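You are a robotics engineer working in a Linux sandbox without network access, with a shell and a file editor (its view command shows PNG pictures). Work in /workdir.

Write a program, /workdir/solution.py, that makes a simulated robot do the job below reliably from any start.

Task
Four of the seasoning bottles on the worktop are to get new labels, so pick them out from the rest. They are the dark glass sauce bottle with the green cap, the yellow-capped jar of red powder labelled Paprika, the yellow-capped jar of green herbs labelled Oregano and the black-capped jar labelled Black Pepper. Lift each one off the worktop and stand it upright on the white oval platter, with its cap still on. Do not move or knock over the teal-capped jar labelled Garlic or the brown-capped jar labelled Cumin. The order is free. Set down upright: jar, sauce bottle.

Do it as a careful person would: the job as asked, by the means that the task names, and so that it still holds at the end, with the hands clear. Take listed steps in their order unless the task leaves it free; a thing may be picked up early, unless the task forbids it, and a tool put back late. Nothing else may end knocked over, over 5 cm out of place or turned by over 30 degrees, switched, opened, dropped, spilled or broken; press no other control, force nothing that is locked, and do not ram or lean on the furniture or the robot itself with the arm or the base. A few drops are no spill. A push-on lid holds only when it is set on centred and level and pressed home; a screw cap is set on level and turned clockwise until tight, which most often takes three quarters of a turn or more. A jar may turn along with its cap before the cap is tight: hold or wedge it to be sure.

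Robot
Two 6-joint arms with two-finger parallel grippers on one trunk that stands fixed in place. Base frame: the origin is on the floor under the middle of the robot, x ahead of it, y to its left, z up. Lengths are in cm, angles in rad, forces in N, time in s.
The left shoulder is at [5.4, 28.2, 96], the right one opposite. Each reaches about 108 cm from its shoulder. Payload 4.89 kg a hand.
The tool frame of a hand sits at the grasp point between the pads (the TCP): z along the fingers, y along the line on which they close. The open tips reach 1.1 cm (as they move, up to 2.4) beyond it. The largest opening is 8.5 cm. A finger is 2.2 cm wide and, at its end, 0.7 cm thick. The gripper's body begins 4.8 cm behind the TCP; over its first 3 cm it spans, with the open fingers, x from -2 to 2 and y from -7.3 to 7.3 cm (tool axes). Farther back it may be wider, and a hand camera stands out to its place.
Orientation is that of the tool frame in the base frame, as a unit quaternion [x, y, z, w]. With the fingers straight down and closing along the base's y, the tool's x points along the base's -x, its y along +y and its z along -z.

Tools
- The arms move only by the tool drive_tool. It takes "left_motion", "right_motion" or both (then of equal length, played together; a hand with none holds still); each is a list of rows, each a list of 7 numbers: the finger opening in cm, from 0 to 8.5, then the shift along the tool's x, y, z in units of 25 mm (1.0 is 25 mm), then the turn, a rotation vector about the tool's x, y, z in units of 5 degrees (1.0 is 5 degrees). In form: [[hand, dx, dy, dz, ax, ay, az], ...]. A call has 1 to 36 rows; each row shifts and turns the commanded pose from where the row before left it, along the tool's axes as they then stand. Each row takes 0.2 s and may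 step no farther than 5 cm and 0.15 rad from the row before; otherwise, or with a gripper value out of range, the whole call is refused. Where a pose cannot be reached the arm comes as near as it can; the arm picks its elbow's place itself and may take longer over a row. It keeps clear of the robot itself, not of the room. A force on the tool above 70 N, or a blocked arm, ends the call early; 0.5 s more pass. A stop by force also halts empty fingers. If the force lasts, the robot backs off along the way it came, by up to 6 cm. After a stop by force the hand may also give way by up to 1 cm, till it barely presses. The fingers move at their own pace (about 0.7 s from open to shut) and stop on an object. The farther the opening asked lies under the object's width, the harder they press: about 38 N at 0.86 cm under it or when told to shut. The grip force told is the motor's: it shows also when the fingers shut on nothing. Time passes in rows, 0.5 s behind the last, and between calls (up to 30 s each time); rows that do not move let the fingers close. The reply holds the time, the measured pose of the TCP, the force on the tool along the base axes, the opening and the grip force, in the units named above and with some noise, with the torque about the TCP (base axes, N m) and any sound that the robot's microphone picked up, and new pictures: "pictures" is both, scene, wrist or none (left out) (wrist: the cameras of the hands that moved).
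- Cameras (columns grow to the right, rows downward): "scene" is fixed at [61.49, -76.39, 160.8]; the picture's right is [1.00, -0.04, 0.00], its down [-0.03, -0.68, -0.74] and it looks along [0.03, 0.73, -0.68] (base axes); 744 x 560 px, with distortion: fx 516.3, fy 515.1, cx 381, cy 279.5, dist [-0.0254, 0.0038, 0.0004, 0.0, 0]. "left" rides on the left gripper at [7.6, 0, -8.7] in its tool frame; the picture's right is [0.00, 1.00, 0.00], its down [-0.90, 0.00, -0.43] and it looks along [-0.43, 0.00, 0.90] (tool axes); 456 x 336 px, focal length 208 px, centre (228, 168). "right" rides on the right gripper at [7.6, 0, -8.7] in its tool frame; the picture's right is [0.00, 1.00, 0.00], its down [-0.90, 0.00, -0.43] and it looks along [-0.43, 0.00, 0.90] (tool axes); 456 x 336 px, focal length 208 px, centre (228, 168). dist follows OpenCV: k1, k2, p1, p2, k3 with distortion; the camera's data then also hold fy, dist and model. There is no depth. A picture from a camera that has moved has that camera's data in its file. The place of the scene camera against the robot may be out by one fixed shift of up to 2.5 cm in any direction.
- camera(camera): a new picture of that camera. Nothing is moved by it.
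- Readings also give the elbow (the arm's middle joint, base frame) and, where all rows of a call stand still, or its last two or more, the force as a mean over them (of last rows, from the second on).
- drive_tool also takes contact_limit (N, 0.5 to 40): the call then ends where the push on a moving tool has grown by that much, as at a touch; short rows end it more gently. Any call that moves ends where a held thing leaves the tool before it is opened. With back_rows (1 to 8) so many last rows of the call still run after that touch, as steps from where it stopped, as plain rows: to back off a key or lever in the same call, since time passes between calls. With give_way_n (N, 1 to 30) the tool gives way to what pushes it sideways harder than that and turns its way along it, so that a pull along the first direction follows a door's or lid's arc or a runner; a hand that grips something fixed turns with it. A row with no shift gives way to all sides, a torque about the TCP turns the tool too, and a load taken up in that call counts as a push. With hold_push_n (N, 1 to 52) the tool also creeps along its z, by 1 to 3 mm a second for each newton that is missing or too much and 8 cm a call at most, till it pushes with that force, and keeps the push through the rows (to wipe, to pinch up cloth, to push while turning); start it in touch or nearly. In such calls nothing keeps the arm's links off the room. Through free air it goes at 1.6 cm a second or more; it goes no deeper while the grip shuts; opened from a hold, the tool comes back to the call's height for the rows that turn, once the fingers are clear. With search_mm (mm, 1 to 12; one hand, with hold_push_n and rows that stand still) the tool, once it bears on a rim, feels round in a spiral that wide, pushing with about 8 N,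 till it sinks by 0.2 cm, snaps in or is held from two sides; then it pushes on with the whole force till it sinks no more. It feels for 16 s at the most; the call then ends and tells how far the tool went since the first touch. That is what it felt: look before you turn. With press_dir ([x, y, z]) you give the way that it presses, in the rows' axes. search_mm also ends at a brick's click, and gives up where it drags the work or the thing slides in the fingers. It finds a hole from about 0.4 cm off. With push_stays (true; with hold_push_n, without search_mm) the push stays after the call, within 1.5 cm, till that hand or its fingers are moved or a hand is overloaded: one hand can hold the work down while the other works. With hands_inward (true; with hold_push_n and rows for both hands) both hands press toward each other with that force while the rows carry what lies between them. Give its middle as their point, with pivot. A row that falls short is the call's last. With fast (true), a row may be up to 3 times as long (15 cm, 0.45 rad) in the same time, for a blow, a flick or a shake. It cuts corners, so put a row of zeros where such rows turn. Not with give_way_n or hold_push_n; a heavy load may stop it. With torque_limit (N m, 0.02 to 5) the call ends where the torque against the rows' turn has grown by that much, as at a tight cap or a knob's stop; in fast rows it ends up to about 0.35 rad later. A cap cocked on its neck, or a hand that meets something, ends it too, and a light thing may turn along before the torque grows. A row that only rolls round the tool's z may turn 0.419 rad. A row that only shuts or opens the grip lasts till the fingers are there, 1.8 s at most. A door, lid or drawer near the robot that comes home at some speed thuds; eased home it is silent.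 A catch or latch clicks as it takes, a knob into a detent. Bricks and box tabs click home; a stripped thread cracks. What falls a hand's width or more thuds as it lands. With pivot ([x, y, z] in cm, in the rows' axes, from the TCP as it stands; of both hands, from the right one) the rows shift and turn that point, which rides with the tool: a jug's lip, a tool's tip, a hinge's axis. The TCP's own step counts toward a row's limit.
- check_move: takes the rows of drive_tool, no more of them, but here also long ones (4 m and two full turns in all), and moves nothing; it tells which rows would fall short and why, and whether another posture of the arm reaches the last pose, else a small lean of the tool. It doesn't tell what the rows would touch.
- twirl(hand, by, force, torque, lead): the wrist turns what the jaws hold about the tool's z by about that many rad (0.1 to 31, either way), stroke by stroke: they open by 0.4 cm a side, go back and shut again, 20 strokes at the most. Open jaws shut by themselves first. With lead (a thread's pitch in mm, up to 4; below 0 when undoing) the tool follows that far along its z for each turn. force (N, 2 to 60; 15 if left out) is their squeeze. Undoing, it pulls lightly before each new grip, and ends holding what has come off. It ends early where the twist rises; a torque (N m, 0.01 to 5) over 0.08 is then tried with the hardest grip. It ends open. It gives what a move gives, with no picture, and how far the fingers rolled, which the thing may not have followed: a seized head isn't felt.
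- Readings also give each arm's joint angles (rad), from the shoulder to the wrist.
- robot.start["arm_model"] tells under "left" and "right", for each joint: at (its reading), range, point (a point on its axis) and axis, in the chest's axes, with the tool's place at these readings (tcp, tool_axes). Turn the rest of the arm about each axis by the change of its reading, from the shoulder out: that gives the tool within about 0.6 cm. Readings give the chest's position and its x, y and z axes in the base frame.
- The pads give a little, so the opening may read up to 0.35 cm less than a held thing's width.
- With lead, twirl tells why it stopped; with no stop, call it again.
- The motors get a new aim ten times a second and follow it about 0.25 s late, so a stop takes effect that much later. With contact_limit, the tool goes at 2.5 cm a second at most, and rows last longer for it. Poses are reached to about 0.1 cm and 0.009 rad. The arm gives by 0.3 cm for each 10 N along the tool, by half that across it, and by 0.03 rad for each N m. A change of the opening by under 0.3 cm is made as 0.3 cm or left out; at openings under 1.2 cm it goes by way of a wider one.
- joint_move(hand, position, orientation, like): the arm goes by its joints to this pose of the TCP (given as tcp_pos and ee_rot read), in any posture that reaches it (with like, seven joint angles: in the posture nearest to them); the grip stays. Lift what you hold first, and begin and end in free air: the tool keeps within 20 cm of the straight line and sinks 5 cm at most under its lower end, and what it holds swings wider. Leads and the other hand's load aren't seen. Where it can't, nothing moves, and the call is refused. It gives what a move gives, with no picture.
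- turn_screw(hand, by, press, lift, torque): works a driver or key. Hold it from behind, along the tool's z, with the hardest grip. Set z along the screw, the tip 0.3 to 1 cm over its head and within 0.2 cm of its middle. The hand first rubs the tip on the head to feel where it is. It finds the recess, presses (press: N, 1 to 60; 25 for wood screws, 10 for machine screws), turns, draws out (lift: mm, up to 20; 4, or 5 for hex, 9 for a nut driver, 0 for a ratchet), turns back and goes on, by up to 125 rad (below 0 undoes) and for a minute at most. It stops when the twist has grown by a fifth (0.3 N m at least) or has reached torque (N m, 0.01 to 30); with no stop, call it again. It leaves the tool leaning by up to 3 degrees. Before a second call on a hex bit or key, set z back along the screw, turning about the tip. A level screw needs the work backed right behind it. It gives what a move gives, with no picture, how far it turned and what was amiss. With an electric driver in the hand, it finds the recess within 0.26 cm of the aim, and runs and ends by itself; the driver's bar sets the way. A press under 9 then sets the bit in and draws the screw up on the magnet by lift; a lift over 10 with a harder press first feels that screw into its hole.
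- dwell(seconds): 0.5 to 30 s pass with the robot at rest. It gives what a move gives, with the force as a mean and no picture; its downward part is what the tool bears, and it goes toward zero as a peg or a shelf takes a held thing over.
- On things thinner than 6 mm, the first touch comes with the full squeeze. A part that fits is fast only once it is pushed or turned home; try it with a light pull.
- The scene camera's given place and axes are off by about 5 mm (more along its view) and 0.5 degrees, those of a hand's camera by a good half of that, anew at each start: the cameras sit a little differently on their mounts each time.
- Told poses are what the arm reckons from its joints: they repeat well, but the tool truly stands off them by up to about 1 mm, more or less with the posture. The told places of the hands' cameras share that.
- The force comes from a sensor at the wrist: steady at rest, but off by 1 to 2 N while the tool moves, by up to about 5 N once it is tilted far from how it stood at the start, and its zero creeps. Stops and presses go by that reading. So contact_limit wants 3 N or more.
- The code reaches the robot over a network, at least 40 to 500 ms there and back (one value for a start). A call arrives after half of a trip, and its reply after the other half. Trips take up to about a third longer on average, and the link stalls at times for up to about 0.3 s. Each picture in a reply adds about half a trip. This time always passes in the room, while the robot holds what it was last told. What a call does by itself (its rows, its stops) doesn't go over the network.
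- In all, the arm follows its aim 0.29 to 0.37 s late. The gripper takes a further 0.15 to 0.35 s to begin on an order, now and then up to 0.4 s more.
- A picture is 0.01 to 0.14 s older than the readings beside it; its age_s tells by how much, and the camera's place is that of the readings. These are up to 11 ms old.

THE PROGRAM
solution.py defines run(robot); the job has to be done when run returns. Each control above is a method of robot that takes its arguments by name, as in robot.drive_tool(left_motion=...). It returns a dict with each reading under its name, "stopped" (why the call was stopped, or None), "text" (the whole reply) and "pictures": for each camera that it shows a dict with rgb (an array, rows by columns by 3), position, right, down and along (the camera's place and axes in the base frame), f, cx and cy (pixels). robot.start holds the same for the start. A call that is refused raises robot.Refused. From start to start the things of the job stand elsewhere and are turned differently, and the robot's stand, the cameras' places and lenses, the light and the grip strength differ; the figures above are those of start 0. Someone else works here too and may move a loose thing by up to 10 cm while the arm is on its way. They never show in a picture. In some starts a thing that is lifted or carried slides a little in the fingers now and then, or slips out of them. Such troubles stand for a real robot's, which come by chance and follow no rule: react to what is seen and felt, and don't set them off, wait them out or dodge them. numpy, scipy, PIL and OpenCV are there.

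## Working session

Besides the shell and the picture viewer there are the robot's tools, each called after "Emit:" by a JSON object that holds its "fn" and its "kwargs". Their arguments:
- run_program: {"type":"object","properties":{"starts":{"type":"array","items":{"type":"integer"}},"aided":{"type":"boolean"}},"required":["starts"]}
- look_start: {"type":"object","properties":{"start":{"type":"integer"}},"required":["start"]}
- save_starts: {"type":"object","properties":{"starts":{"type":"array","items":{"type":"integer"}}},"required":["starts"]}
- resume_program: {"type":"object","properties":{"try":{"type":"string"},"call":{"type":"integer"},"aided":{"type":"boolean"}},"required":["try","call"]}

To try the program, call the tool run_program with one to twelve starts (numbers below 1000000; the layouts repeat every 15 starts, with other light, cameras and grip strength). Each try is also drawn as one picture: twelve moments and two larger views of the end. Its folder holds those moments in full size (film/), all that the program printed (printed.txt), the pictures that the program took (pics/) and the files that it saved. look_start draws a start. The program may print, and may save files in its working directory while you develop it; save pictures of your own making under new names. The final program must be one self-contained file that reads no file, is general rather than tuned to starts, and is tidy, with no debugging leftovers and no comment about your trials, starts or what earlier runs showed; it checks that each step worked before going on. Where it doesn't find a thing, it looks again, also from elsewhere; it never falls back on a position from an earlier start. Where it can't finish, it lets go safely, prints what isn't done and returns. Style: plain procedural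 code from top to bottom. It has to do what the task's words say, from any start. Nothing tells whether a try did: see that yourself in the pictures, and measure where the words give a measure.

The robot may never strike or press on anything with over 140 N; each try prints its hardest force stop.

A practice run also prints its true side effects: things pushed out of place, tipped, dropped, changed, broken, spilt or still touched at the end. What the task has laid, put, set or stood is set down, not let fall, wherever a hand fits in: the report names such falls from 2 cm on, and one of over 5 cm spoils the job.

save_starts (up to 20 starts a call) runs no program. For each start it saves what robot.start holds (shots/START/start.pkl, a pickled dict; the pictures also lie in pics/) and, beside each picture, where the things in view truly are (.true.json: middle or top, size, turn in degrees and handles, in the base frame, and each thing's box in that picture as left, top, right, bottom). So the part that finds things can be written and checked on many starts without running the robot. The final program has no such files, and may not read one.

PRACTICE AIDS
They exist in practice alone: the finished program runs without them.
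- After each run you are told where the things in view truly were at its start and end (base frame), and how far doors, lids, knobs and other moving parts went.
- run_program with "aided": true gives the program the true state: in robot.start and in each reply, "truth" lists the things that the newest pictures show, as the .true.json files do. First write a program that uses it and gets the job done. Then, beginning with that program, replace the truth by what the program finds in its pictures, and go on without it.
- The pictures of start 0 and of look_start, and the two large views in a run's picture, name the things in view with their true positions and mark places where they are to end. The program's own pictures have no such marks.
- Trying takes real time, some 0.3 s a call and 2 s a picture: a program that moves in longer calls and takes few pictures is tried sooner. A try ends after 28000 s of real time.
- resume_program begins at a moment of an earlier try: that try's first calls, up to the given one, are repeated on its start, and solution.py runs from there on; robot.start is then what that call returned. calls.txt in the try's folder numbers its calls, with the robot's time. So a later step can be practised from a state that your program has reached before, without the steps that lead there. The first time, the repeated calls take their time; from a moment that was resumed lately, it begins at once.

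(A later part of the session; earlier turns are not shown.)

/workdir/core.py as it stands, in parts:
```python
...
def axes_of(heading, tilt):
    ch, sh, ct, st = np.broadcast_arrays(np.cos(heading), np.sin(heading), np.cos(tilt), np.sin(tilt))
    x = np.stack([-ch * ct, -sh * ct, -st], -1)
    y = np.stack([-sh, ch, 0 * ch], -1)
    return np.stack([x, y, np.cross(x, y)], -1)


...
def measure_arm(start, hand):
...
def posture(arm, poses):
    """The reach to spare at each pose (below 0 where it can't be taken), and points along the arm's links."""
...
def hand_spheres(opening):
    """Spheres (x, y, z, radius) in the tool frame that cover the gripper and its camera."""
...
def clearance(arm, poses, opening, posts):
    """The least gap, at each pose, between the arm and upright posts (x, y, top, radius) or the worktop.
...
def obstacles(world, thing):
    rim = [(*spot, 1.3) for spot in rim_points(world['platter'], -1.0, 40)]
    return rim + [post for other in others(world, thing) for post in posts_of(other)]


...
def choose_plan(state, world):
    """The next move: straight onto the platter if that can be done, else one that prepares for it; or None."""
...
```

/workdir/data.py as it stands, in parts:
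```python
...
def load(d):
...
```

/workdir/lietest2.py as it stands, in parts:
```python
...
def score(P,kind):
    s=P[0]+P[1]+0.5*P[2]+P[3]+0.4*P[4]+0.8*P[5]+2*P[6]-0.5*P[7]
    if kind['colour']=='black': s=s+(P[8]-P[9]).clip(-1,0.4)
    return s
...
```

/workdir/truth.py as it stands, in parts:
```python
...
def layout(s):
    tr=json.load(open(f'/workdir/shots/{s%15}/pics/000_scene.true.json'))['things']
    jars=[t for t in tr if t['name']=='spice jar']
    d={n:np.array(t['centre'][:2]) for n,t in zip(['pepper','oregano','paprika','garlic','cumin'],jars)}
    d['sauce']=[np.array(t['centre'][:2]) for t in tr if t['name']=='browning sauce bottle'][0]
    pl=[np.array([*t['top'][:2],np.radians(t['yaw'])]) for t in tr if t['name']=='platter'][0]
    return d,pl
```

```bash
cd /workdir && sed -n 380,800p core.py && cat hook.py
```

```text
        score = ring_score(rgb, free, shape['cap'] - 0.1)
        for i, j in np.argwhere((score > 0.45) & (score == cv2.dilate(score, np.ones((11, 11))))):
            near = np.s_[max(i - 12, 0):i + 13, max(j - 12, 0):j + 13]
            distance = np.linalg.norm(grid[near] - grid[i, j], axis=-1)
            inside = rgb[near][distance < shape['cap'] - 0.45]
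            colour = cap_colour(np.median(inside, axis=0))
            quality = score[i, j] - (1.5 if colour in ('black', 'brown') else 0.5) * np.log(inside + 25).std(0).max()
            if colour and (colour == 'green') == (shape is BOTTLE) and quality > 0.38:
                weight = np.maximum(score[near] - score[i, j] + 0.1, 0) * (distance < 0.7)
                ray = np.average(grid[near].reshape(-1, 3), 0, weight.ravel()) - view['position']
                ray = np.array([ray @ view[axis] for axis in ('right', 'down', 'along')])
                caps.append(dict(colour=colour, height=shape['height'], quality=quality, ray=ray, view=view))
    return caps


def foot_of(cap, platter, view=None):
    """Where the bottle under a sighted cap stands."""
    view = view or cap['view']
    ray = cap['ray'] @ np.array([view['right'], view['down'], view['along']])
    floor = WORKTOP
    for _ in range(2):
        foot = view['position'] + ray * (floor + cap['height'] - view['position'][2]) / ray[2]
        floor = floor_height(platter, foot)
    return np.array([*foot[:2], floor])


def cap_in_sight(view, foot, kind):
    return sample(view, circle(foot + [0, 0, kind['height']], kind['cap'] + 0.7)[None])[1].min() > 0


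def find_standing(views, platter):
    """The standing bottles whose caps several views agree on."""
    caps = [dict(cap, foot=foot_of(cap, platter)) for view in views for cap in find_caps(view)]
    things = []
    for kind in KINDS:
        alike = [cap for cap in caps if cap['colour'] == kind['colour']]
        best = None
        for seed in alike:
            sightings, evidence = [], 0
            for view in views:
                near = [cap for cap in alike if cap['view'] is view and np.linalg.norm(cap['foot'] - seed['foot']) < 1.7]
                if near:
                    sightings.append(max(near, key=lambda cap: cap['quality']))
                    evidence += sightings[-1]['quality'] - 0.35
                elif cap_in_sight(view, seed['foot'], kind):
                    evidence -= 0.25
            foot = np.mean([cap['foot'] for cap in sightings], 0)
            apart = all(np.linalg.norm(foot - thing['foot']) > 3.7 for thing in things)
            if apart and len(sightings) > 1 and evidence > (best['evidence'] if best else 0.4):
                best = dict(kind, foot=foot, bearing=None, sightings=sightings, evidence=evidence)
        things += [best] if best else []
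    return things


def calibrate(state, things, platter):
    """Finds how the hands' cameras sit on their mounts, from how their sightings of each cap disagree."""
    def feet(thing, errors):
        return np.array([foot_of(cap, platter, corrected(cap['view'], errors[cap['view']['hand']]))
                         for cap in thing['sightings']])

    def misfit(values):
        errors = dict(zip(PARK, values.reshape(2, 6)))
        spread = [(found - found.mean(0))[:, :2].ravel() / 0.12 for found in (feet(thing, errors) for thing in things)]
        return np.concatenate(spread + [values / np.tile([0.3, 0.3, 0.35, 0.006, 0.006, 0.006], 2)])

    errors = dict(zip(PARK, least_squares(misfit, np.zeros(12), loss='soft_l1').x.reshape(2, 6)))
    for hand in PARK:
        state['arms'][hand]['camera_error'] = errors[hand]
    for thing in things:
        thing['foot'] = np.median(feet(thing, errors), 0)


def sighted_foot(caps, thing, platter):
    """Where a bottle is seen to stand, close to where it is thought to; or None."""
    feet = [foot_of(cap, platter) for cap in caps if cap['colour'] == thing['colour']]
    return min((foot for foot in feet if np.linalg.norm(foot - thing['foot']) < 1.2),
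               key=lambda foot: np.linalg.norm(foot - thing['foot']), default=None)


def has_moved(view, caps, thing, world):
    """Whether a standing bottle is missing from its place, or a cap like its own has turned up nearby."""
    if thing['bearing'] is not None or sighted_foot(caps, thing, world['platter']) is not None:
        return False
    feet = [foot_of(cap, world['platter']) for cap in caps if cap['colour'] == thing['colour'] and cap['quality'] > 0.55]
    strays = [foot for foot in feet if all(np.linalg.norm(foot - other['foot']) > 1.5 for other in world['things'])]
    return cap_in_sight(view, thing['foot'], thing) or any(np.linalg.norm(foot - thing['foot']) < 12 for foot in strays)


# Finding a bottle that has fallen over

def cap_like(rgb, colour):
    """Which pixels could belong to the side of a cap of this colour."""
    hue, saturation, value = cv2.split(cv2.cvtColor(rgb / 255, cv2.COLOR_RGB2HSV))
    if colour == 'green':
        return (100 < hue) & (hue < 170) & (saturation > 0.25)
    if colour == 'yellow':
        return (38 < hue) & (hue < 64) & (saturation > 0.5)
    return (value < 0.3) & (saturation < 0.4)


def mosaic(views, grid, colour):
    """Edge directions, likeness to a cap's colour and brightness on a level grid, mostly from the steepest views."""
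    total, weights = 0, 0.25
    for view in views:
        rgb, free = sample(view, grid)
        offset = view['position'] - grid
        weight = cv2.erode(free, np.ones((5, 5))) * (offset[..., 2] / np.linalg.norm(offset, axis=-1)) ** 4
        total = total + weight * np.array([*edge_field(rgb), cap_like(rgb, colour), np.log((rgb.max(-1) + 25) / 67)])
        weights = weights + weight
    return np.float32(total / weights)


def patch_sum(image, bearing, *patches):
    """Around each cell, the weighted sum of the image's means over patches (along, across, weight) turned to a bearing."""
    kernel, bins = 0, (np.arange(82) - 40.5) * BODY_CELL
    for along, across, weight in patches:
        spots = (np.add.outer(along, 1j * np.asarray(across)) * np.exp(1j * bearing)).ravel()
        kernel = kernel + weight / spots.size * np.histogram2d(spots.real, spots.imag, [bins, bins])[0]
    return cv2.filter2D(image, -1, kernel, borderType=cv2.BORDER_CONSTANT)


def find_lying(views, platter, kind):
    """A bottle of this kind that lies on its side, by its outline, its cap and the paler body behind a black cap."""
    xs, ys = np.arange(52, 104, BODY_CELL), np.arange(-56, 62, BODY_CELL)
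    radius, half = kind['radius'], kind['height'] / 2
    middle = mosaic(views, level_grid(xs, ys, WORKTOP + radius), kind['colour'])
    top = mosaic(views, level_grid(xs, ys, WORKTOP + radius + kind['cap'] - 0.2), kind['colour'])
    body, label, cap = np.arange(0.8, 7.3, 0.1) - half, np.arange(1, 5.4, 0.1) - half, half - np.arange(0.2, 1.6, 0.1)
    flanks, ridge = np.outer([-1, 1], [-0.1, 0.1, 0.3]), np.arange(-0.9, 0.95, 0.1)
    sides = np.array([[-1], [1]])
    best = None
    for bearing in np.radians(np.arange(0, 360, 5)):
        cos, sin = np.cos(2 * bearing), np.sin(2 * bearing)
        outline = patch_sum(-cos * middle[0] - sin * middle[1], bearing,
                            (body, flanks + sides * radius, 2), (cap, flanks + sides * kind['cap'], 0.5))
        outline += patch_sum(cos * top[0] + sin * top[1], bearing,
                             (0.2 - half, ridge, 1), (half - 1.8, ridge, 0.4), (half - 0.05, ridge, 0.8))
        tone = patch_sum(top[2], bearing, (cap, ridge, 2), (body, ridge, -0.5))
        if kind['colour'] == 'black':
            tone += patch_sum(top[3], bearing, (label, 2.2 * ridge, 1), (cap, ridge, -1)).clip(-1, 0.4)
        score = (outline + tone) * (outline > 1.9) * (tone > 0.6)
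        if score.max() > (best['evidence'] if best else 0):
            i, j = np.unravel_index(score.argmax(), score.shape)
            centre = np.array([xs[i], ys[j], floor_height(platter, (xs[i], ys[j])) + radius])
            best = dict(kind, foot=centre - half * level_direction(bearing), bearing=bearing, evidence=score.max())
    return best


# Looking over the worktop

def missing_kinds(things):
    return [kind for kind in KINDS if all(thing['name'] != kind['name'] for thing in things)]


def read_views(state, views):
    """The platter and the bottles that these views show, or None without the platter."""
    platter = find_platter(views)
    if platter is None:
        return None
    things = find_standing(views, platter)
    calibrate(state, things, platter)
    views = [corrected(view, state['arms'][view['hand']]['camera_error']) for view in views]
    platter = find_platter(views)
    if platter is None:
        return None
    for kind in missing_kinds(things):
        lying = kind['wanted'] and find_lying([without(view, things) for view in views], platter, kind)
        things += [lying] if lying else []
    return dict(platter=platter, things=things, views=views)


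def survey(robot, state):
    """Looks over the worktop with both hands' cameras, and again from elsewhere while not every bottle is seen standing."""
    world, earlier = None, []
    for shift in LOOKOUT_SHIFTS:
        views = []
        for hand, lookouts in LOOKOUTS.items():
            for lookout in lookouts:
                reach_out(robot, state, hand, np.add(lookout, shift), OPEN)
                views.append(take_view(robot, state, hand))
        world = read_views(state, earlier + views) or world
        if world and not missing_kinds(world['things']) and (earlier or all(t['bearing'] is None for t in world['things'])):
            break
        earlier = views
    return world


# Planning

def posts_of(thing):
    """Upright posts (x, y, top, radius) that cover a bottle."""
    if thing['bearing'] is None:
        return [(*thing['foot'][:2], thing['foot'][2] + thing['height'], thing['radius'])]
    spine = thing['foot'] + np.outer(np.linspace(1, thing['height'] - 1, 6), level_direction(thing['bearing']))
    return [(x, y, z + thing['radius'], thing['radius']) for x, y, z in spine]


def others(world, thing):
    return [other for other in world['things'] if other['name'] != thing['name']]


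def obstacles(world, thing):
    rim = [(*spot, 1.3) for spot in rim_points(world['platter'], -1.0, 40)]
    return rim + [post for other in others(world, thing) for post in posts_of(other)]


def grips_for(thing):
    """Ways to hold a bottle: the fingers' lean against its axis, and the grasp point along and off that axis."""
    if thing['bearing'] is None:
        return np.array([(lean, thing['height'] - min(thing['depth'] / np.cos(lean), thing['deepest']), 0)
                         for lean in STANDING_LEANS])
    return np.array([(side * lean, along, 2.9 - thing['radius'])
                     for side in (-1, 1) for lean in LYING_LEANS for along in (1.8, 3.2, 4.6, 6.2)])


def grip_poses(grips, foot, bearing):
    """The hand's poses, by grip and heading, for a bottle that stands at foot or, with a bearing, lies there."""
    lean, along, off = grips.T[..., None]
    side = np.where(lean < 0, -1, 1)
    if bearing is None:
        heading, tilt, ahead, up = HEADINGS, lean, -side * off, along
    else:
        heading = (bearing + np.pi * (side < 0)) % (2 * np.pi) - [0, 2 * np.pi]
        tilt, ahead, up = lean - side * np.pi / 2, side * along, off
    place = foot[0] + ahead * np.cos(heading), foot[1] + ahead * np.sin(heading), foot[2] + up
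    return np.stack(np.broadcast_arrays(*place, heading, tilt), -1)


def rate_poses(arm, poses, heights, opening, posts):
    """The worth of each pose by room, reach to spare, tilt and earlier failures; -inf where it won't do."""
    spare = np.minimum(posture(arm, poses)[0], posture(arm, at_height(poses, heights))[0])
    gap = clearance(arm, poses, opening, posts)
    worth = 2 * np.minimum(gap, 1.2) + np.minimum(gap, 2.5) + 0.3 * np.minimum(spare, 4)
    worth -= np.abs(poses[..., 4]) / 2 + np.maximum(poses[..., 4] - 0.2, 0)
    for failed in arm['failed_poses']:
        worth -= np.all(np.abs(poses - failed) < [2, 2, 2, 0.5, 0.4], axis=-1)
    return np.where((spare > 1.0) & (gap > 0.25), worth, -np.inf)


def plan_move(state, world, thing, goal, bearing=None, slack=2.2):
    """The best way for one hand to take a bottle and stand it at goal or, with a bearing, lay it there; or None."""
    posts, grips = obstacles(world, thing), grips_for(thing)
    heights = max(post[2] for post in posts) + HEADROOM + np.maximum(grips[:, 1:2], 6)
    opening = 2 * thing['radius'] + slack
    picks, places = grip_poses(grips, thing['foot'], thing['bearing']), grip_poses(grips, goal, bearing)
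    off_balance = 0.3 * np.abs(grips[:, 1:2] - 4.6) * (thing['bearing'] is not None)
    best = None
    for hand, arm in state['arms'].items():
        worth = (rate_poses(arm, picks, heights, opening, posts) - 0.1 * np.abs(picks[..., 3]) - off_balance)[:, :, None]
        worth = worth + rate_poses(arm, places, heights, opening - 0.6, posts)[:, None, :]
        worth -= 0.2 * np.abs(picks[:, :, None, 3] - places[:, None, :, 3])
        for index in np.argsort(-worth, axis=None)[:60]:
            g, i, j = np.unravel_index(index, worth.shape)
            if worth[g, i, j] <= (best['worth'] if best else -np.inf):
                break
            if posture(arm, at_height(np.linspace(picks[g, i], places[g, j], 20), heights[g]))[0].min() > 0.8:
                best = dict(hand=hand, thing=thing, goal=goal, pick=picks[g, i], place=places[g, j], final=False,
                            height=heights[g, 0], opening=opening, worth=worth[g, i, j])
    return best


def free_spots(world, thing, room):
    """Places on the bare, dark worktop beside the platter with that much room all round, the handiest first."""
    platter = world['platter']
    grid = level_grid(np.arange(50.0, 100), np.arange(-50.0, 60), WORKTOP)
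    seen = [sample(view, grid) for view in world['views']]
    shade = np.min([np.where(free > 0, rgb.max(-1), 255) for rgb, free in seen], 0)
    bare = median_filter(shade, 3) < 2 * np.percentile(shade, 25)
    gap = distance_transform_edt(np.pad(bare, 1))[1:-1, 1:-1] - 0.5
    for x, y, _, radius in obstacles(world, thing):
        gap = np.minimum(gap, np.hypot(grid[..., 0] - x, grid[..., 1] - y) - radius)
    usable = (gap > room) & (grid[..., 0] < platter[0] + 10) & (grid[..., 1] > platter[1])
    worth = np.minimum(gap, 10) - 0.2 * np.hypot(grid[..., 0] - 66, 0.5 * grid[..., 1])
    spots = []
    for spot in grid[usable][np.argsort(-worth[usable])]:
        if all(np.linalg.norm(spot - other) > 4 for other in spots):
            spots.append(spot)
    return spots[:8]


def is_placed(world, thing):
    inside = np.linalg.norm(platter_coordinates(world['platter'], thing['foot']) / (WELL_AXES - 1.0)) < 1
    return inside and thing['bearing'] is None


def plan_placing(state, world, things, slots, slack):
    """A move of one of these standing bottles to the first slot on the platter that one of them can be brought to."""
    platter = world['platter']
    long = level_direction(platter[2] % np.pi)
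    for along, across in slots:
        goal = [*platter[:2], WORKTOP + WELL_HEIGHT] + along * long + across * np.cross(UP[:3], long)
        plans = [plan_move(state, world, thing, goal, slack=slack) for thing in things
                 if all(np.hypot(x - goal[0], y - goal[1]) > radius + 3.2 for x, y, _, radius in obstacles(world, thing))]
        if any(plans):
            return dict(max(filter(None, plans), key=lambda plan: plan['worth'] - 0.15 * plan['pick'][1]), final=True)
    return None


def plan_standing(state, world, thing, slack):
    """A move that stands a bottle on a free spot from which it can be brought to the platter, or None."""
    for spot in free_spots(world, thing, 5.0):
        plan = plan_move(state, world, thing, spot, slack=slack)
        if plan and plan_placing(state, world, [dict(thing, foot=spot, bearing=None)], SLOTS + SPARE_SLOTS, slack):
            return plan
    return None


def plan_turning(state, world, thing, slack):
    """A move that lays a fallen bottle on a free spot in a way that lets it be stood up, or None."""
    for spot in free_spots(world, thing, thing['height'] / 2 + 1):
        for bearing in np.radians([180, 135, 225, 90, 270]):
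            foot = spot + thing['radius'] * UP[:3] - thing['height'] / 2 * level_direction(bearing)
            plan = plan_move(state, world, thing, foot, bearing, slack)
            if plan and plan_move(state, world, dict(thing, foot=foot, bearing=bearing), spot):
                return plan
    return None


def choose_plan(state, world):
    """The next move: straight onto the platter if that can be done, else one that prepares for it; or None."""
    pending = [thing for thing in world['things'] if thing['wanted'] and not is_placed(world, thing)]
    standing = [thing for thing in pending if thing['bearing'] is None]
    for slack in (2.2, 1.4):
        plan = plan_placing(state, world, standing, SLOTS + SPARE_SLOTS, slack)
        for thing in pending:
            plan = plan or plan_standing(state, world, thing, slack)
            if thing['bearing'] is not None:
                plan = plan or plan_turning(state, world, thing, slack)
        if plan:
            return plan
    return None


# Handling a bottle

def grip_width(state, plan):
    """The opening of the fingers, or 0 if the bottle has left them."""
    width, stopped = state['reading'][plan['hand'] + '_gripper_width'], state['reading']['stopped'] or ''
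    return 0 if 'left the tool' in stopped or width < 2 * plan['thing']['cap'] - 0.6 else width


def holds_body(state, plan):
    return -0.26 < grip_width(state, plan) - 2 * plan['thing']['radius'] < 0.3


def grip_bottle(robot, state, world, plan):
    """Looks from above, lowers the fingers around the bottle and shuts them; gives what went wrong, or None."""
    hand, thing, opening, pick = plan['hand'], plan['thing'], plan['opening'], plan['pick']
    if not reach_out(robot, state, hand, at_height(pick, plan['height']), opening):
        return 'the hand did not get there'
    view = take_view(robot, state, hand)
    caps = find_caps(view)
    if any(has_moved(view, caps, other, world) for other in others(world, thing)):
        return 'another bottle is no longer where it was'
    if thing['bearing'] is None:
        foot = sighted_foot(caps, thing, world['platter'])
        if foot is None:
            return 'it is no longer where it was'
        pick[:2] += (foot - thing['foot'])[:2]
    if not (drive(robot, state, hand, [at_height(pick, plan['height'] - 5)], opening, step=2.5)
            and drive(robot, state, hand, [pick], opening, step=0.5, contact_limit=6)):
        return 'the fingers met something on their way down'
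    set_fingers(robot, state, hand, SHUT)
    return None if holds_body(state, plan) else 'the grip missed'


def lower(robot, state, plan, pose):
    """Lowers the held bottle towards pose until it bears on something; tells whether that is the surface under pose."""
    hand = plan['hand']
    drive(robot, state, hand, [pose + 1.5 * UP], SHUT, step=0.6, contact_limit=5)
    if grip_width(state, plan):
        drive(robot, state, hand, [pose - 1.5 * UP], SHUT, step=0.25, contact_limit=4)
    return bool(grip_width(state, plan) and state['reading']['stopped'] and current_pose(state, hand)[2] < pose[2] + 5.5)


def deliver(robot, state, world, plan):
    """Carries the lifted bottle over its place and lowers it there; gives what went wrong, or None."""
    hand, thing = plan['hand'], plan['thing']
    if not drive(robot, state, hand, [at_height(plan['place'], plan['height'])], SHUT, step=3.0, picture=True):
        return 'it did not get to its place'
    held = dict(thing, foot=plan['goal'] + (plan['height'] - plan['place'][2]) * UP[:3], bearing=None)
    if plan['final'] and not platter_stays(without(take_view(robot, state, hand), others(world, thing) + [held]), world['platter']):
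        return 'the platter is no longer where it was'
    return None if lower(robot, state, plan, plan['place']) else 'it did not come to rest at its place'


def let_go(robot, state, plan):
    """Opens the fingers, withdraws straight up and takes a picture."""
    hand, opening = plan['hand'], plan['opening'] - 0.6
    set_fingers(robot, state, hand, max(opening, state['reading'][hand + '_gripper_width']))
    pose = current_pose(state, hand)
    drive(robot, state, hand, [at_height(pose, max(pose[2], plan['height']))], opening, step=2.5, picture=True)


def carry_bottle(robot, state, world, plan):
    """Lifts the gripped bottle gently and delivers it, or else puts it back; gives what went wrong, or None."""
    hand, above = plan['hand'], at_height(plan['pick'], plan['height'])
    if drive(robot, state, hand, [above], SHUT, step=0.6, contact_limit=9) and holds_body(state, plan):
        trouble = deliver(robot, state, world, plan)
        if trouble and grip_width(state, plan):
            drive(robot, state, hand, [at_height(current_pose(state, hand), plan['height']), above], SHUT, step=2.0)
    else:
        trouble = 'it slid or caught as it was lifted'
    if trouble and not grip_width(state, plan):
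        return 'it slipped out of the fingers'
    if trouble:
        lower(robot, state, plan, plan['pick'])
    return trouble


def move_bottle(robot, state, world, plan):
    """Carries out a plan; tells whether the bottle is then seen standing on the platter."""
    hand, thing = plan['hand'], plan['thing']
    trouble = grip_bottle(robot, state, world, plan) or carry_bottle(robot, state, world, plan)
    let_go(robot, state, plan)
    if plan['final'] and not trouble:
        foot = sighted_foot(find_caps(take_view(robot, state, hand)), dict(thing, foot=plan['goal']), world['platter'])
        if foot is not None:
            thing['foot'] = foot
            return True
        trouble = 'it is not seen standing where it was set down'


_run, _move, _survey, _lower, _grip = run, move_bottle, survey, lower, grip_bottle


def move_bottle(robot, state, world, plan):
    t = plan['thing']
    print('  plan', t['colour'], 'lying' if t['bearing'] is not None else '', 'final' if plan['final'] else 'PREP', plan['hand'], np.round(plan['pick'][:3], 1), np.degrees(plan['pick'][3:]).round(), np.round(plan['place'][:3], 1), np.degrees(plan['place'][3:]).round(), 'h %.1f open %.1f' % (plan['height'], plan['opening']))
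    done = _move(robot, state, world, plan)
    if done:
        print('     placed off', np.round(t['foot'] - plan['goal'], 2))
    return done


def survey(robot, state):
    w = _survey(robot, state)
    print('  survey', w and (len(w['views']), np.round(w['platter'], 2).tolist(), [(t['colour'], *np.round(t['foot'][:2], 1).tolist(), round(float(t['evidence']), 1), *([] if t['bearing'] is None else ['LYING', round(np.degrees(t['bearing']))])) for t in w['things']]))
    return w


def lower(robot, state, plan, pose):
    ok = _lower(robot, state, plan, pose)
    print('     lowered', ok, np.round(current_pose(state, plan['hand']) - pose, 2)[:3], grip_width(state, plan))
    return ok


def grip_bottle(robot, state, world, plan):
    before = plan['pick'].copy()
    trouble = _grip(robot, state, world, plan)
    print('     grip', np.round(plan['pick'] - before, 2)[:2], state['reading'][plan['hand'] + '_gripper_width'], state['reading'][plan['hand'] + '_grasp_force'])
    return trouble


def run(robot):
    import pickle, sys
    out = sys.stdout
    sys.stdout = open('log.txt', 'w', buffering=1)
    record = []

    class Spy:
        start = robot.start
        def __getattr__(self, name):
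            if name == 'Refused':
                return robot.Refused
            def call(**kw):
                r = getattr(robot, name)(**kw)
                record.append((name, kw, r))
                h = 'left' if 'left_motion' in kw else 'right'
                for l in r['text'].split('\n'):
                    if 'heard' in l or 'out of reach' in l or 'left the tool' in l:
                        print('NOTE', len(record), r['time'], r[h + '_tcp_pos'], l[:110])
                return r
            return call
    try:
        _run(Spy())
    finally:
        sys.stdout = out
        pickle.dump((robot.start, record), open('record.pkl', 'wb'))
        print(''.join(l[:160].rstrip() + '\n' for l in open('log.txt') if l[:1] != ' '))
```

```bash
cd /workdir && sed -n 795,835p core.py && cat plantest2.py && cat lietest3.py && cat truth.py && cat calls.py && ls
```

```text
    if plan['final'] and not trouble:
        foot = sighted_foot(find_caps(take_view(robot, state, hand)), dict(thing, foot=plan['goal']), world['platter'])
        if foot is not None:
            thing['foot'] = foot
            return True
        trouble = 'it is not seen standing where it was set down'
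    if trouble:
        print(f"The {thing['name']}: {trouble}. Looking again.")
        state['arms'][hand]['failed_poses'] += [plan['pick'], plan['place']]
    return False


# The job

def report(world):
    if world is None:
        print('Not done: the platter was not found.')
        return
    faults = [f"the {kind['name']} was not found" for kind in missing_kinds(world['things'])]
    faults += [f"the {thing['name']} does not stand on the platter"
               for thing in world['things'] if thing['wanted'] and not is_placed(world, thing)]
    print(f"Not done: {'; '.join(faults)}." if faults else 'All four bottles stand on the platter.')


def run(robot):
    state = dict(reading=robot.start, arms={hand: measure_arm(robot.start, hand) for hand in PARK})
    world = survey(robot, state)
    for _ in range(ROUNDS):
        plan = world and choose_plan(state, world)
        if not plan:
            break
        while plan and move_bottle(robot, state, world, plan):
            plan = choose_plan(state, world)
        world = survey(robot, state)
    for hand in PARK:
        park(robot, state, hand)
    report(world)
import pickle,time,sys,numpy as np
import core as C
from truth import layout
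def setup(s):
    st=pickle.load(open(f'shots/{s}/start.pkl','rb'))
    state=dict(arms={h:C.measure_arm(st,h) for h in C.PARK})
    lay,pl=layout(s)
    things=[dict(k,foot=np.array([*lay[n],90.]),bearing=None,id=n) for k,n in zip(C.KINDS,['sauce','paprika','oregano','garlic','cumin','pepper'])]
    return state,dict(platter=pl,things=things)
if __name__=='__main__':
  for hr in map(float,sys.argv[1:]):
    C.HEADROOM=hr
    for s in range(15):
        state,w=setup(s); t0=time.time(); out=[]
        while (p:=C.choose_plan(state,w)):
            arm=state['arms'][p['hand']]; posts=C.obstacles(w,p['thing'])
            out.append('%s %s %d g%.1f/%.1f'%(p['thing']['id'][:3],p['hand'][0],round(np.degrees(p['pick'][4])),C.clearance(arm,p['pick'],p['opening'],posts),C.clearance(arm,p['place'],p['opening']-.6,posts)))
            p['thing']['foot']=p['goal']
        print(hr,s,len(out),' | '.join(out),'%.1fs'%(time.time()-t0))
import pickle,numpy as np,core as C,time
for d in pickle.load(open('lying.pkl','rb')):
    w=d['after']; things=[dict(t) for t in w['things']]; txt=''
    ys=[t for t in things if t['colour']=='yellow']
    for kind in (C.KINDS[0],C.KINDS[2],C.KINDS[5]):
        t0=time.time()
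        f=C.find_lying([C.without(v,things) for v in w['views']],w['platter'],kind)
        t=[t for t in d['lying'] if t['colour']==kind['colour']]
        if f and t:
            t=t[0]; a=C.level_direction(t['bearing']); e=f['foot']+4.6*C.level_direction(f['bearing'])-t['foot']-4.6*a
            txt+=' | %s %.1f e %.1f %.1f %.0f'%(kind['colour'],f['evidence'],e@a,e@[-a[1],a[0],0],(np.degrees(f['bearing']-t['bearing'])+180)%360-180)
        elif f: txt+=' | FALSE %s %.1f %s'%(kind['colour'],f['evidence'],f['foot'].round())
        elif t: txt+=' | MISSED %s'%kind['colour']
        if f: things.append(f)
    f=C.find_lying([C.without(v,things) for v in w['views']],w['platter'],kind)
    print(d['run'][9:],txt,'| leftover',f and (round(float(f['evidence']),1),f['foot'].round()),'%.1fs'%(time.time()-t0))
import json,pickle,numpy as np
def layout(s):
    tr=json.load(open(f'/workdir/shots/{s%15}/pics/000_scene.true.json'))['things']
    jars=[t for t in tr if t['name']=='spice jar']
    d={n:np.array(t['centre'][:2]) for n,t in zip(['pepper','oregano','paprika','garlic','cumin'],jars)}
    d['sauce']=[np.array(t['centre'][:2]) for t in tr if t['name']=='browning sauce bottle'][0]
    pl=[np.array([*t['top'][:2],np.radians(t['yaw'])]) for t in tr if t['name']=='platter'][0]
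    return d,pl
import pickle,sys,numpy as np
start,rec=pickle.load(open(f'runs/{sys.argv[1]}/record.pkl','rb'))
a,b=int(sys.argv[2]),int(sys.argv[3])
for i,(n,kw,r) in enumerate(rec):
    if a<=i+1<=b:
        h='left' if 'left_motion' in kw else 'right'
        print(i+1,r['time'],h,len(kw.get(h+'_motion',[])),kw.get('contact_limit',''),r[h+'_tcp_pos'],r[h+'_contact_force'],r[h+'_gripper_width'],(r['stopped'] or '')[:75],[l for l in r['text'].split('\n') if 'heard' in l or 'short' in l] or '')
aided_main.py
baretest.py
calls.py
checks.pkl
checktest.py
checktest2.py
core.py
core_v1.py
core_v2.py
data.py
exp.py
geo.py
held.pkl
held.py
helddata.py
hook.py
lay_main.py
liedata.py
lietest.py
lietest2.py
lietest3.py
lieview.py
lifts.py
lying.pkl
mont.py
motion.py
pics
plantest.py
plantest2.py
runs
shots
showrec.py
slidetest.py
slidetest2.py
slippics.py
solution.py
start0
summ.py
surveys.py
t1.py
t2.py
t3.py
t4.py
truth.py
v
vis.py
```

```bash
cd /workdir && python3 - <<'E'
s=open('core.py').read()
s=s.replace("""    sides = np.array([[-1], [1]])
    best = None
    for bearing""","""    sides = np.array([[-1], [1]])
    best, least = None, 3.9 if kind['colour'] == 'black' else 2.8
    for bearing""")
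s=s.replace("if score.max() > (best['evidence'] if best else 0):","if score.max() > (best['evidence'] if best else least):")
open('core.py','w').write(s)
E
python3 lietest3.py
cat > plantest3.py <<'E'
import pickle,time,sys,numpy as np
import core as C
from truth import layout
def setup(s):
    st=pickle.load(open(f'shots/{s}/start.pkl','rb'))
    state=dict(arms={h:C.measure_arm(st,h) for h in C.PARK})
    lay,pl=layout(s)
    things=[dict(k,foot=np.array([*lay[n],90.]),bearing=None,id=n) for k,n in zip(C.KINDS,['paprika','oregano','sauce','garlic','cumin','pepper'])]
    return state,dict(platter=pl,things=things,views=[])
def extent(arm,pose,opening):
    sp=C.hand_spheres(opening); c=pose[:3]+sp[:,:3]@C.axes_of(pose[3],pose[4]).T
    links=C.posture(arm,pose)[1]
    c=np.concatenate([c,links]); r=np.concatenate([sp[:,3],np.full(len(links),6.5)])
    low=c[:,2]-r<112
    return (c[low,0]+r[low]).max()
if __name__=='__main__':
    for s in range(15):
        state,w=setup(s); t0=time.time(); out=[]
        while (p:=C.choose_plan(state,w)):
            arm=state['arms'][p['hand']]; posts=C.obstacles(w,p['thing'])
            out.append('%s %s %d g%.1f/%.1f x%.0f/%.0f'%(p['thing']['id'][:3],p['hand'][0],round(np.degrees(p['pick'][4])),C.clearance(arm,p['pick'],p['opening'],posts),C.clearance(arm,p['place'],p['opening']-.6,posts),extent(arm,p['pick'],p['opening']),extent(arm,p['place'],p['opening'])))
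            p['thing']['foot']=p['goal']
        print(s,w['platter'].round(1),len(out),' | '.join(out),'%.1fs'%(time.time()-t0))
E
python3 plantest3.py; python3 - <<'E'
import json
for s in (0,1,2,7):
    tr=json.load(open(f'/workdir/shots/{s}/pics/000_scene.true.json'))['things']
    print(s,[(t['name'],t.get('centre') or t.get('top'),t.get('size')) for t in tr if 'jar' not in t['name']])
E
```

```text
start0  | yellow 4.9 e 0.0 -0.1 -2 | black 4.7 e 0.1 0.0 1 | leftover None 4.7s
start1  | yellow 5.4 e -0.1 -0.1 -1 | black 4.3 e -0.3 -0.2 -2 | leftover None 4.9s
start2  | yellow 5.5 e 0.1 -0.1 2 | green 4.0 e 0.4 -0.2 1 | black 4.7 e 0.4 0.1 0 | leftover None 4.2s
start10  | yellow 5.2 e -0.1 0.0 -2 | green 3.9 e -0.2 -0.4 6 | black 4.7 e 0.3 -0.2 0 | leftover None 3.9s
start12  | yellow 5.2 e 0.2 0.1 -4 | leftover None 4.4s
start13  | yellow 4.8 e -0.0 0.4 -2 | black 4.3 e 0.4 -0.1 -1 | leftover None 4.5s
start3  | yellow 5.2 e 0.1 0.1 -1 | green 3.9 e 0.3 -0.1 3 | black 5.0 e 0.3 -0.0 1 | leftover None 4.3s
start4  | FALSE yellow 3.9 [ 82. -21.  93.] | green 4.0 e 0.2 0.0 0 | leftover None 4.4s
start5  | yellow 5.4 e 0.1 0.1 0 | black 4.7 e -0.0 0.2 -1 | leftover None 4.1s
start6  | yellow 5.1 e -0.2 -0.1 0 | green 3.8 e 0.0 0.1 1 | black 4.4 e -0.1 0.0 -5 | leftover None 4.4s
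start7  | yellow 5.5 e -0.1 -0.1 1 | black 4.8 e -0.1 0.2 0 | leftover None 4.0s
start9  | yellow 5.0 e 0.0 0.0 4 | green 3.3 e 0.4 -0.3 2 | black 5.2 e 0.3 0.0 2 | leftover None 3.7s
0 [ 74.6 -37.1   1.6] 4 ore r -45 g5.9/5.0 x95/79 | pep r -30 g6.7/2.6 x74/86 | pap r -45 g2.2/1.8 x86/75 | sau l -45 g1.3/0.8 x83/80 1.3s
1 [ 73.6 -12.5  -1.7] 4 ore l -37 g3.2/4.4 x98/78 | sau r -20 g3.3/2.5 x72/83 | pep l 10 g2.2/2.3 x85/75 | pap l -20 g6.1/2.1 x80/81 1.3s
2 [ 77.  -22.   -1.6] 4 pep r 10 g2.4/5.6 x75/82 | ore r -20 g2.4/1.9 x83/87 | sau r 20 g8.5/2.3 x76/77 | pap l -30 g2.0/1.2 x90/83 1.4s
3 [ 77.  -27.   -1.6] 4 ore r 10 g2.6/5.5 x76/83 | sau r 10 g7.1/2.9 x75/86 | pap r -30 g6.7/1.8 x89/78 | pep l -30 g0.6/0.9 x86/82 1.3s
4 [ 77.  -22.   -1.6] 4 pep r -45 g5.2/5.1 x94/82 | ore r -20 g3.2/1.9 x73/86 | sau l -37 g3.5/1.5 x79/77 | pap l -45 g2.6/1.7 x82/84 1.4s
5 [ 68.6 -26.4   1.6] 4 pep r -20 g5.6/5.4 x81/74 | ore r -45 g5.9/2.9 x90/83 | sau r 20 g5.7/2.2 x64/69 | pap l -30 g3.9/2.1 x72/76 1.3s
6 [ 77.  -27.   -1.6] 4 pap r -20 g3.0/5.4 x86/83 | pep r -37 g6.3/1.7 x94/87 | ore l -45 g2.9/1.5 x88/77 | sau r -30 g6.0/2.2 x72/84 1.4s
7 [ 68.  -21.5   1.6] 4 sau r 0 g2.7/6.1 x71/75 | pap r 10 g4.2/2.6 x77/79 | ore r 10 g7.4/2.5 x68/70 | pep l -20 g2.5/2.4 x86/75 1.2s
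8 [ 77.  -27.   -1.6] 4 pep r 0 g7.6/6.0 x73/84 | ore r -30 g5.0/2.2 x88/88 | sau l -45 g3.1/1.4 x88/77 | pap l -45 g2.7/1.3 x73/84 1.2s
9 [ 77.  -22.   -1.6] 4 ore r 0 g4.5/6.0 x72/84 | sau r -20 g5.2/2.7 x73/87 | pep l -37 g2.8/1.6 x86/77 | pap l 30 g1.6/1.4 x85/83 1.4s
10 [ 69.  -25.9   1.7] 4 pap r 10 g2.9/6.0 x78/75 | ore r -10 g2.9/2.8 x73/80 | sau r 20 g2.6/2.3 x68/69 | pep l -30 g3.0/1.9 x87/75 1.4s
11 [ 75.3 -29.1   1.8] 4 pep r 0 g2.7/5.9 x77/83 | ore r 20 g3.6/2.7 x77/86 | pap r -30 g6.7/2.0 x87/76 | sau l -45 g8.1/1.7 x75/80 1.4s
12 [ 77.  -27.   -1.6] 4 ore r 0 g4.4/6.0 x74/84 | pep r -10 g2.7/2.8 x83/87 | sau r 30 g2.5/2.0 x87/77 | pap r -30 g6.7/2.0 x70/84 1.3s
13 [ 77.  -17.   -1.6] 4 pep r -37 g2.6/5.2 x84/82 | ore r 30 g2.4/1.1 x76/86 | pap l 20 g5.4/2.3 x72/77 | sau l -30 g2.0/2.2 x85/84 1.3s
14 [ 77.  -27.   -1.6] 4 pep r -30 g2.6/5.5 x88/84 | pap r 0 g3.7/2.7 x72/87 | ore r -20 g3.8/2.3 x83/80 | sau r 10 g5.6/2.7 x71/84 1.4s
0 [('platter', [74.6, -37.1, 90.6], [19.1, 13.2]), ('browning sauce bottle', [77.0, 29.6, 96.3], [4.7, 4.7, 12.6]), ('lid', [68.7, 35.8, 99.4], [3.9, 3.9, 1.8]), ('lid', [69.7, 17.4, 99.4], [3.9, 3.9, 1.8]), ('bottle cap', [77.0, 29.6, 102.1], [2.8, 2.8, 1.6]), ('lid', [75.4, 45.0, 99.4], [3.9, 3.9, 1.8]), ('lid', [82.8, 19.3, 99.4], [3.9, 3.9, 1.8])]
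1 [('platter', [73.6, -12.5, 90.6], [19.1, 13.2]), ('browning sauce bottle', [66.1, 20.4, 96.3], [4.7, 4.7, 12.6]), ('bottle cap', [66.1, 20.4, 102.1], [2.8, 2.8, 1.6]), ('lid', [72.3, 31.9, 99.4], [3.9, 3.9, 1.8]), ('lid', [76.4, 21.0, 99.4], [3.9, 3.9, 1.8]), ('lid', [79.3, 46.5, 99.4], [3.9, 3.9, 1.8]), ('serving platter', [73.6, -12.5, 91.4], [36.0, 24.6, 2.8]), ('lid', [79.6, 14.0, 99.4], [3.9, 3.9, 1.8])]
2 [('platter', [77.0, -22.0, 90.6], [19.1, 13.2]), ('browning sauce bottle', [72.8, 15.3, 96.3], [4.7, 4.7, 12.6]), ('lid', [68.5, 42.5, 99.4], [3.9, 3.9, 1.8]), ('lid', [79.0, 30.5, 99.4], [3.9, 3.9, 1.8]), ('bottle cap', [72.8, 15.3, 102.1], [2.8, 2.8, 1.6]), ('lid', [85.3, 20.9, 99.4], [3.9, 3.9, 1.8]), ('lid', [70.1, 7.0, 99.4], [3.9, 3.9, 1.8]), ('lid', [76.6, 7.5, 99.4], [3.9, 3.9, 1.8]), ('serving platter', [77.0, -22.0, 91.4], [36.0, 24.6, 2.8]), ('garlic bulb', [96.0, 38.5, 94.8], [5.6, 5.6, 5.1]), ('red potato', [97.8, 23.2, 93.9], [5.6, 4.6, 4.1])]
7 [('platter', [68.0, -21.5, 90.6], [19.1, 13.2]), ('browning sauce bottle', [64.2, 2.3, 96.3], [4.7, 4.7, 12.6]), ('bottle cap', [64.2, 2.3, 102.1], [2.8, 2.8, 1.6]), ('serving platter', [68.0, -21.5, 91.4], [36.0, 24.6, 2.8]), ('lid', [63.6, 39.7, 99.4], [3.9, 3.9, 1.8]), ('lid', [62.4, 11.3, 99.4], [3.9, 3.9, 1.8]), ('lid', [72.3, 4.7, 99.4], [3.9, 3.9, 1.8]), ('lid', [76.1, 27.7, 99.4], [3.9, 3.9, 1.8]), ('lid', [77.4, 37.7, 99.4], [3.9, 3.9, 1.8])]
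```

```bash
cd /workdir && cat core.py hook.py > solution.py && python3 -c "import solution"
```

```text
(no output)
```

Emit:
{"fn": "run_program", "kwargs": {"starts": [27,28,29,30]}}

```text
start 27: the program ran to its end; ended at 245 s after 64 calls; force stops 0; side effects: none; picture: runs/012_start27/film.png
truly, at the start (base frame, cm): spice jar middle [75.7, 4.2, 95.0], turned -115.0 degrees; platter top [77.0, -27.0, 90.6], turned -90.0 degrees; spice jar middle [67.2, 1.0, 95.0], turned -31.0 degrees; browning sauce bottle middle [81.0, 13.1, 96.3], turned 179.0 degrees; spice jar middle [65.9, 26.7, 95.0], turned -105.0 degrees; spice jar middle [80.6, 20.5, 95.0], turned 64.0 degrees; spice jar middle [77.7, 30.2, 95.0], turned 123.0 degrees; lid middle [67.2, 1.0, 99.4], turned -31.0 degrees; lid middle [65.9, 26.7, 99.4], turned -105.0 degrees; serving platter middle [77.0, -27.0, 91.4], turned -90.0 degrees; lid middle [75.7, 4.2, 99.4], turned -115.0 degrees; bottle cap middle [81.0, 13.1, 102.1], turned 179.0 degrees; lid middle [80.6, 20.5, 99.4], turned 64.0 degrees; lid middle [77.7, 30.2, 99.4], turned 123.0 degrees
truly, at the end (base frame, cm): spice jar middle [80.5, -26.9, 95.6], turned -106.0 degrees; platter top [77.0, -27.0, 90.6], turned -90.0 degrees; spice jar middle [77.0, -33.1, 95.6], turned -31.0 degrees; browning sauce bottle middle [73.5, -27.0, 96.9], turned 76.0 degrees; spice jar middle [76.9, -20.3, 95.6], turned 137.0 degrees; spice jar middle [80.6, 20.5, 95.0], turned 64.0 degrees; spice jar middle [77.7, 30.2, 95.0], turned 123.0 degrees
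truly, parts that move: heat dial turns from -60 (shut) to 60 (open) degrees: -60 at the start, -60 to -60 on the way, -60 at the end; dial turns from 0 (shut) to 355 (open) degrees: 0 at the start, 0 to 0 on the way, 0 at the end; top drawer unit drawer slides from 0 (shut) to 475 (open) mm: 0 at the start, 0 to 0 on the way, 0 at the end; timer key slides from 0 (shut) to 2 (open) mm: -0 at the start, -0 to -0 on the way, -0 at the end; clear key slides from 0 (shut) to 2 (open) mm: -0 at the start, -0 to -0 on the way, -0 at the end
All four bottles stand on the platter.

start 28: the program ran to its end; ended at 227 s after 64 calls; force stops 0; side effects: none; picture: runs/012_start28/film.png
truly, at the start (base frame, cm): spice jar middle [79.2, 16.1, 95.0], turned 6.0 degrees; platter top [77.0, -17.0, 90.6], turned -90.0 degrees; spice jar middle [70.7, 22.5, 95.0], turned 161.0 degrees; browning sauce bottle middle [79.1, 36.5, 96.3], turned 0.0 degrees; spice jar middle [68.1, 30.4, 95.0], turned 49.0 degrees; spice jar middle [85.3, 29.0, 95.0], turned -13.0 degrees; spice jar middle [76.8, 43.5, 95.0], turned 68.0 degrees; lid middle [68.1, 30.4, 99.4], turned 50.0 degrees; lid middle [70.7, 22.5, 99.4], turned 161.0 degrees; bottle cap middle [79.1, 36.5, 102.1], turned 0.0 degrees; lid middle [76.8, 43.5, 99.4], turned 68.0 degrees; lid middle [79.2, 16.1, 99.4], turned 6.0 degrees; lid middle [85.3, 29.0, 99.4], turned -13.0 degrees; serving platter middle [77.0, -17.0, 91.4], turned -90.0 degrees
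truly, at the end (base frame, cm): spice jar middle [77.1, -23.3, 95.6], turned 6.0 degrees; platter top [77.0, -17.0, 90.6], turned -90.0 degrees; spice jar middle [80.6, -17.2, 95.6], turned 20.0 degrees; browning sauce bottle middle [77.0, -10.9, 96.9], turned -14.0 degrees; spice jar middle [73.3, -16.9, 95.6], turned 49.0 degrees; spice jar middle [85.3, 29.0, 95.0], turned -13.0 degrees; spice jar middle [76.8, 43.5, 95.0], turned 68.0 degrees
truly, parts that move: heat dial turns from -60 (shut) to 60 (open) degrees: -60 at the start, -60 to -60 on the way, -60 at the end; timer key slides from 0 (shut) to 2 (open) mm: -0 at the start, -0 to -0 on the way, -0 at the end; clear key slides from 0 (shut) to 2 (open) mm: -0 at the start, -0 to -0 on the way, -0 at the end; dial turns from 0 (shut) to 355 (open) degrees: 0 at the start, 0 to 0 on the way, 0 at the end; top drawer unit drawer slides from 0 (shut) to 475 (open) mm: 0 at the start, 0 to 0 on the way, 0 at the end
All four bottles stand on the platter.

start 29: the program ran to its end; ended at 223 s after 63 calls; force stops 0; side effects: none; picture: runs/012_start29/film.png
truly, at the start (base frame, cm): spice jar middle [81.2, -3.1, 95.0], turned -8.0 degrees; platter top [77.0, -27.0, 90.6], turned -90.0 degrees; spice jar middle [76.5, 4.0, 95.0], turned 43.0 degrees; browning sauce bottle middle [65.5, 13.3, 96.3], turned -40.0 degrees; spice jar middle [65.2, 1.9, 95.0], turned -91.0 degrees; spice jar middle [67.5, 34.1, 95.0], turned -113.0 degrees; spice jar middle [71.4, 24.5, 95.0], turned 124.0 degrees; bottle cap middle [65.5, 13.3, 102.1], turned -40.0 degrees; lid middle [67.5, 34.1, 99.4], turned -113.0 degrees; lid middle [71.4, 24.5, 99.4], turned 124.0 degrees; lid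 middle [65.2, 1.9, 99.4], turned -91.0 degrees; lid middle [76.5, 4.0, 99.4], turned 43.0 degrees; serving platter middle [77.0, -27.0, 91.4], turned -90.0 degrees; lid middle [81.2, -3.1, 99.4], turned -8.0 degrees
truly, at the end (base frame, cm): spice jar middle [76.8, -33.4, 95.6], turned -8.0 degrees; platter top [77.0, -27.0, 90.6], turned -90.0 degrees; spice jar middle [73.3, -26.9, 95.6], turned 20.0 degrees; browning sauce bottle middle [77.1, -20.8, 96.9], turned -138.0 degrees; spice jar middle [80.5, -27.0, 95.6], turned -92.0 degrees; spice jar middle [67.5, 34.1, 95.0], turned -113.0 degrees; spice jar middle [71.4, 24.5, 95.0], turned 124.0 degrees; lid middle [67.5, 34.1, 99.4], turned -113.0 degrees
truly, parts that move: heat dial turns from -60 (shut) to 60 (open) degrees: -60 at the start, -60 to -60 on the way, -60 at the end; timer key slides from 0 (shut) to 2 (open) mm: -0 at the start, -0 to -0 on the way, -0 at the end; dial turns from 0 (shut) to 355 (open) degrees: 0 at the start, 0 to 0 on the way, 0 at the end; top drawer unit drawer slides from 0 (shut) to 475 (open) mm: 0 at the start, 0 to 0 on the way, 0 at the end; clear key slides from 0 (shut) to 2 (open) mm: -0 at the start, -0 to -0 on the way, -0 at the end
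All four bottles stand on the platter.

start 30: the program ran to its end; ended at 299 s after 84 calls; force stops 0; side effects: none; picture: runs/012_start30/film.png
truly, at the start (base frame, cm): spice jar middle [69.7, 17.4, 95.0], turned 173.0 degrees; platter top [74.6, -37.1, 90.6], turned 89.0 degrees; spice jar middle [90.1, 5.7, 95.0], turned 27.0 degrees; browning sauce bottle middle [77.0, 29.6, 96.3], turned 180.0 degrees; spice jar middle [82.8, 19.3, 95.0], turned 98.0 degrees; spice jar middle [75.4, 45.0, 95.0], turned -44.0 degrees; spice jar middle [68.7, 35.8, 95.0], turned 94.0 degrees; lid middle [69.7, 17.4, 99.4], turned 173.0 degrees; lid middle [68.7, 35.8, 99.4], turned 94.0 degrees; bottle cap middle [77.0, 29.6, 102.1], turned 180.0 degrees; lid middle [82.8, 19.3, 99.4], turned 98.0 degrees; serving platter middle [74.6, -37.1, 91.4], turned 89.0 degrees; lid middle [75.4, 45.0, 99.4], turned -44.0 degrees; lid middle [90.1, 5.7, 99.4], turned 27.0 degrees; heat dial middle [93.5, -40.5, 97.2], turned to -60.0 degrees (shut -60.0, open 60.0)
truly, at the end (base frame, cm): spice jar middle [78.7, -36.9, 95.6], turned 42.0 degrees; platter top [74.6, -37.1, 90.6], turned 89.0 degrees; spice jar middle [75.3, -43.5, 95.6], turned 29.0 degrees; browning sauce bottle middle [75.0, -31.1, 96.9], turned -172.0 degrees; spice jar middle [71.7, -37.1, 95.6], turned 60.0 degrees; spice jar middle [75.4, 45.0, 95.0], turned -44.0 degrees; spice jar middle [68.7, 35.8, 95.0], turned 94.0 degrees; lid middle [68.7, 35.8, 99.4], turned 94.0 degrees; lid middle [71.7, -37.1, 100.1], turned 60.0 degrees; lid middle [75.3, -43.5, 100.1], turned 29.0 degrees; lid middle [75.4, 45.0, 99.4], turned -44.0 degrees
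truly, parts that move: heat dial turns from -60 (shut) to 60 (open) degrees: -60 at the start, -60 to -60 on the way, -60 at the end; timer key slides from 0 (shut) to 2 (open) mm: -0 at the start, -0 to -0 on the way, -0 at the end; dial turns from 0 (shut) to 355 (open) degrees: 0 at the start, 0 to 0 on the way, 0 at the end; clear key slides from 0 (shut) to 2 (open) mm: -0 at the start, -0 to -0 on the way, -0 at the end; top drawer unit drawer slides from 0 (shut) to 475 (open) mm: 0 at the start, 0 to 0 on the way, 0 at the end
The pepper jar: it slid or caught as it was lifted. Looking again.
All four bottles stand on the platter.
```

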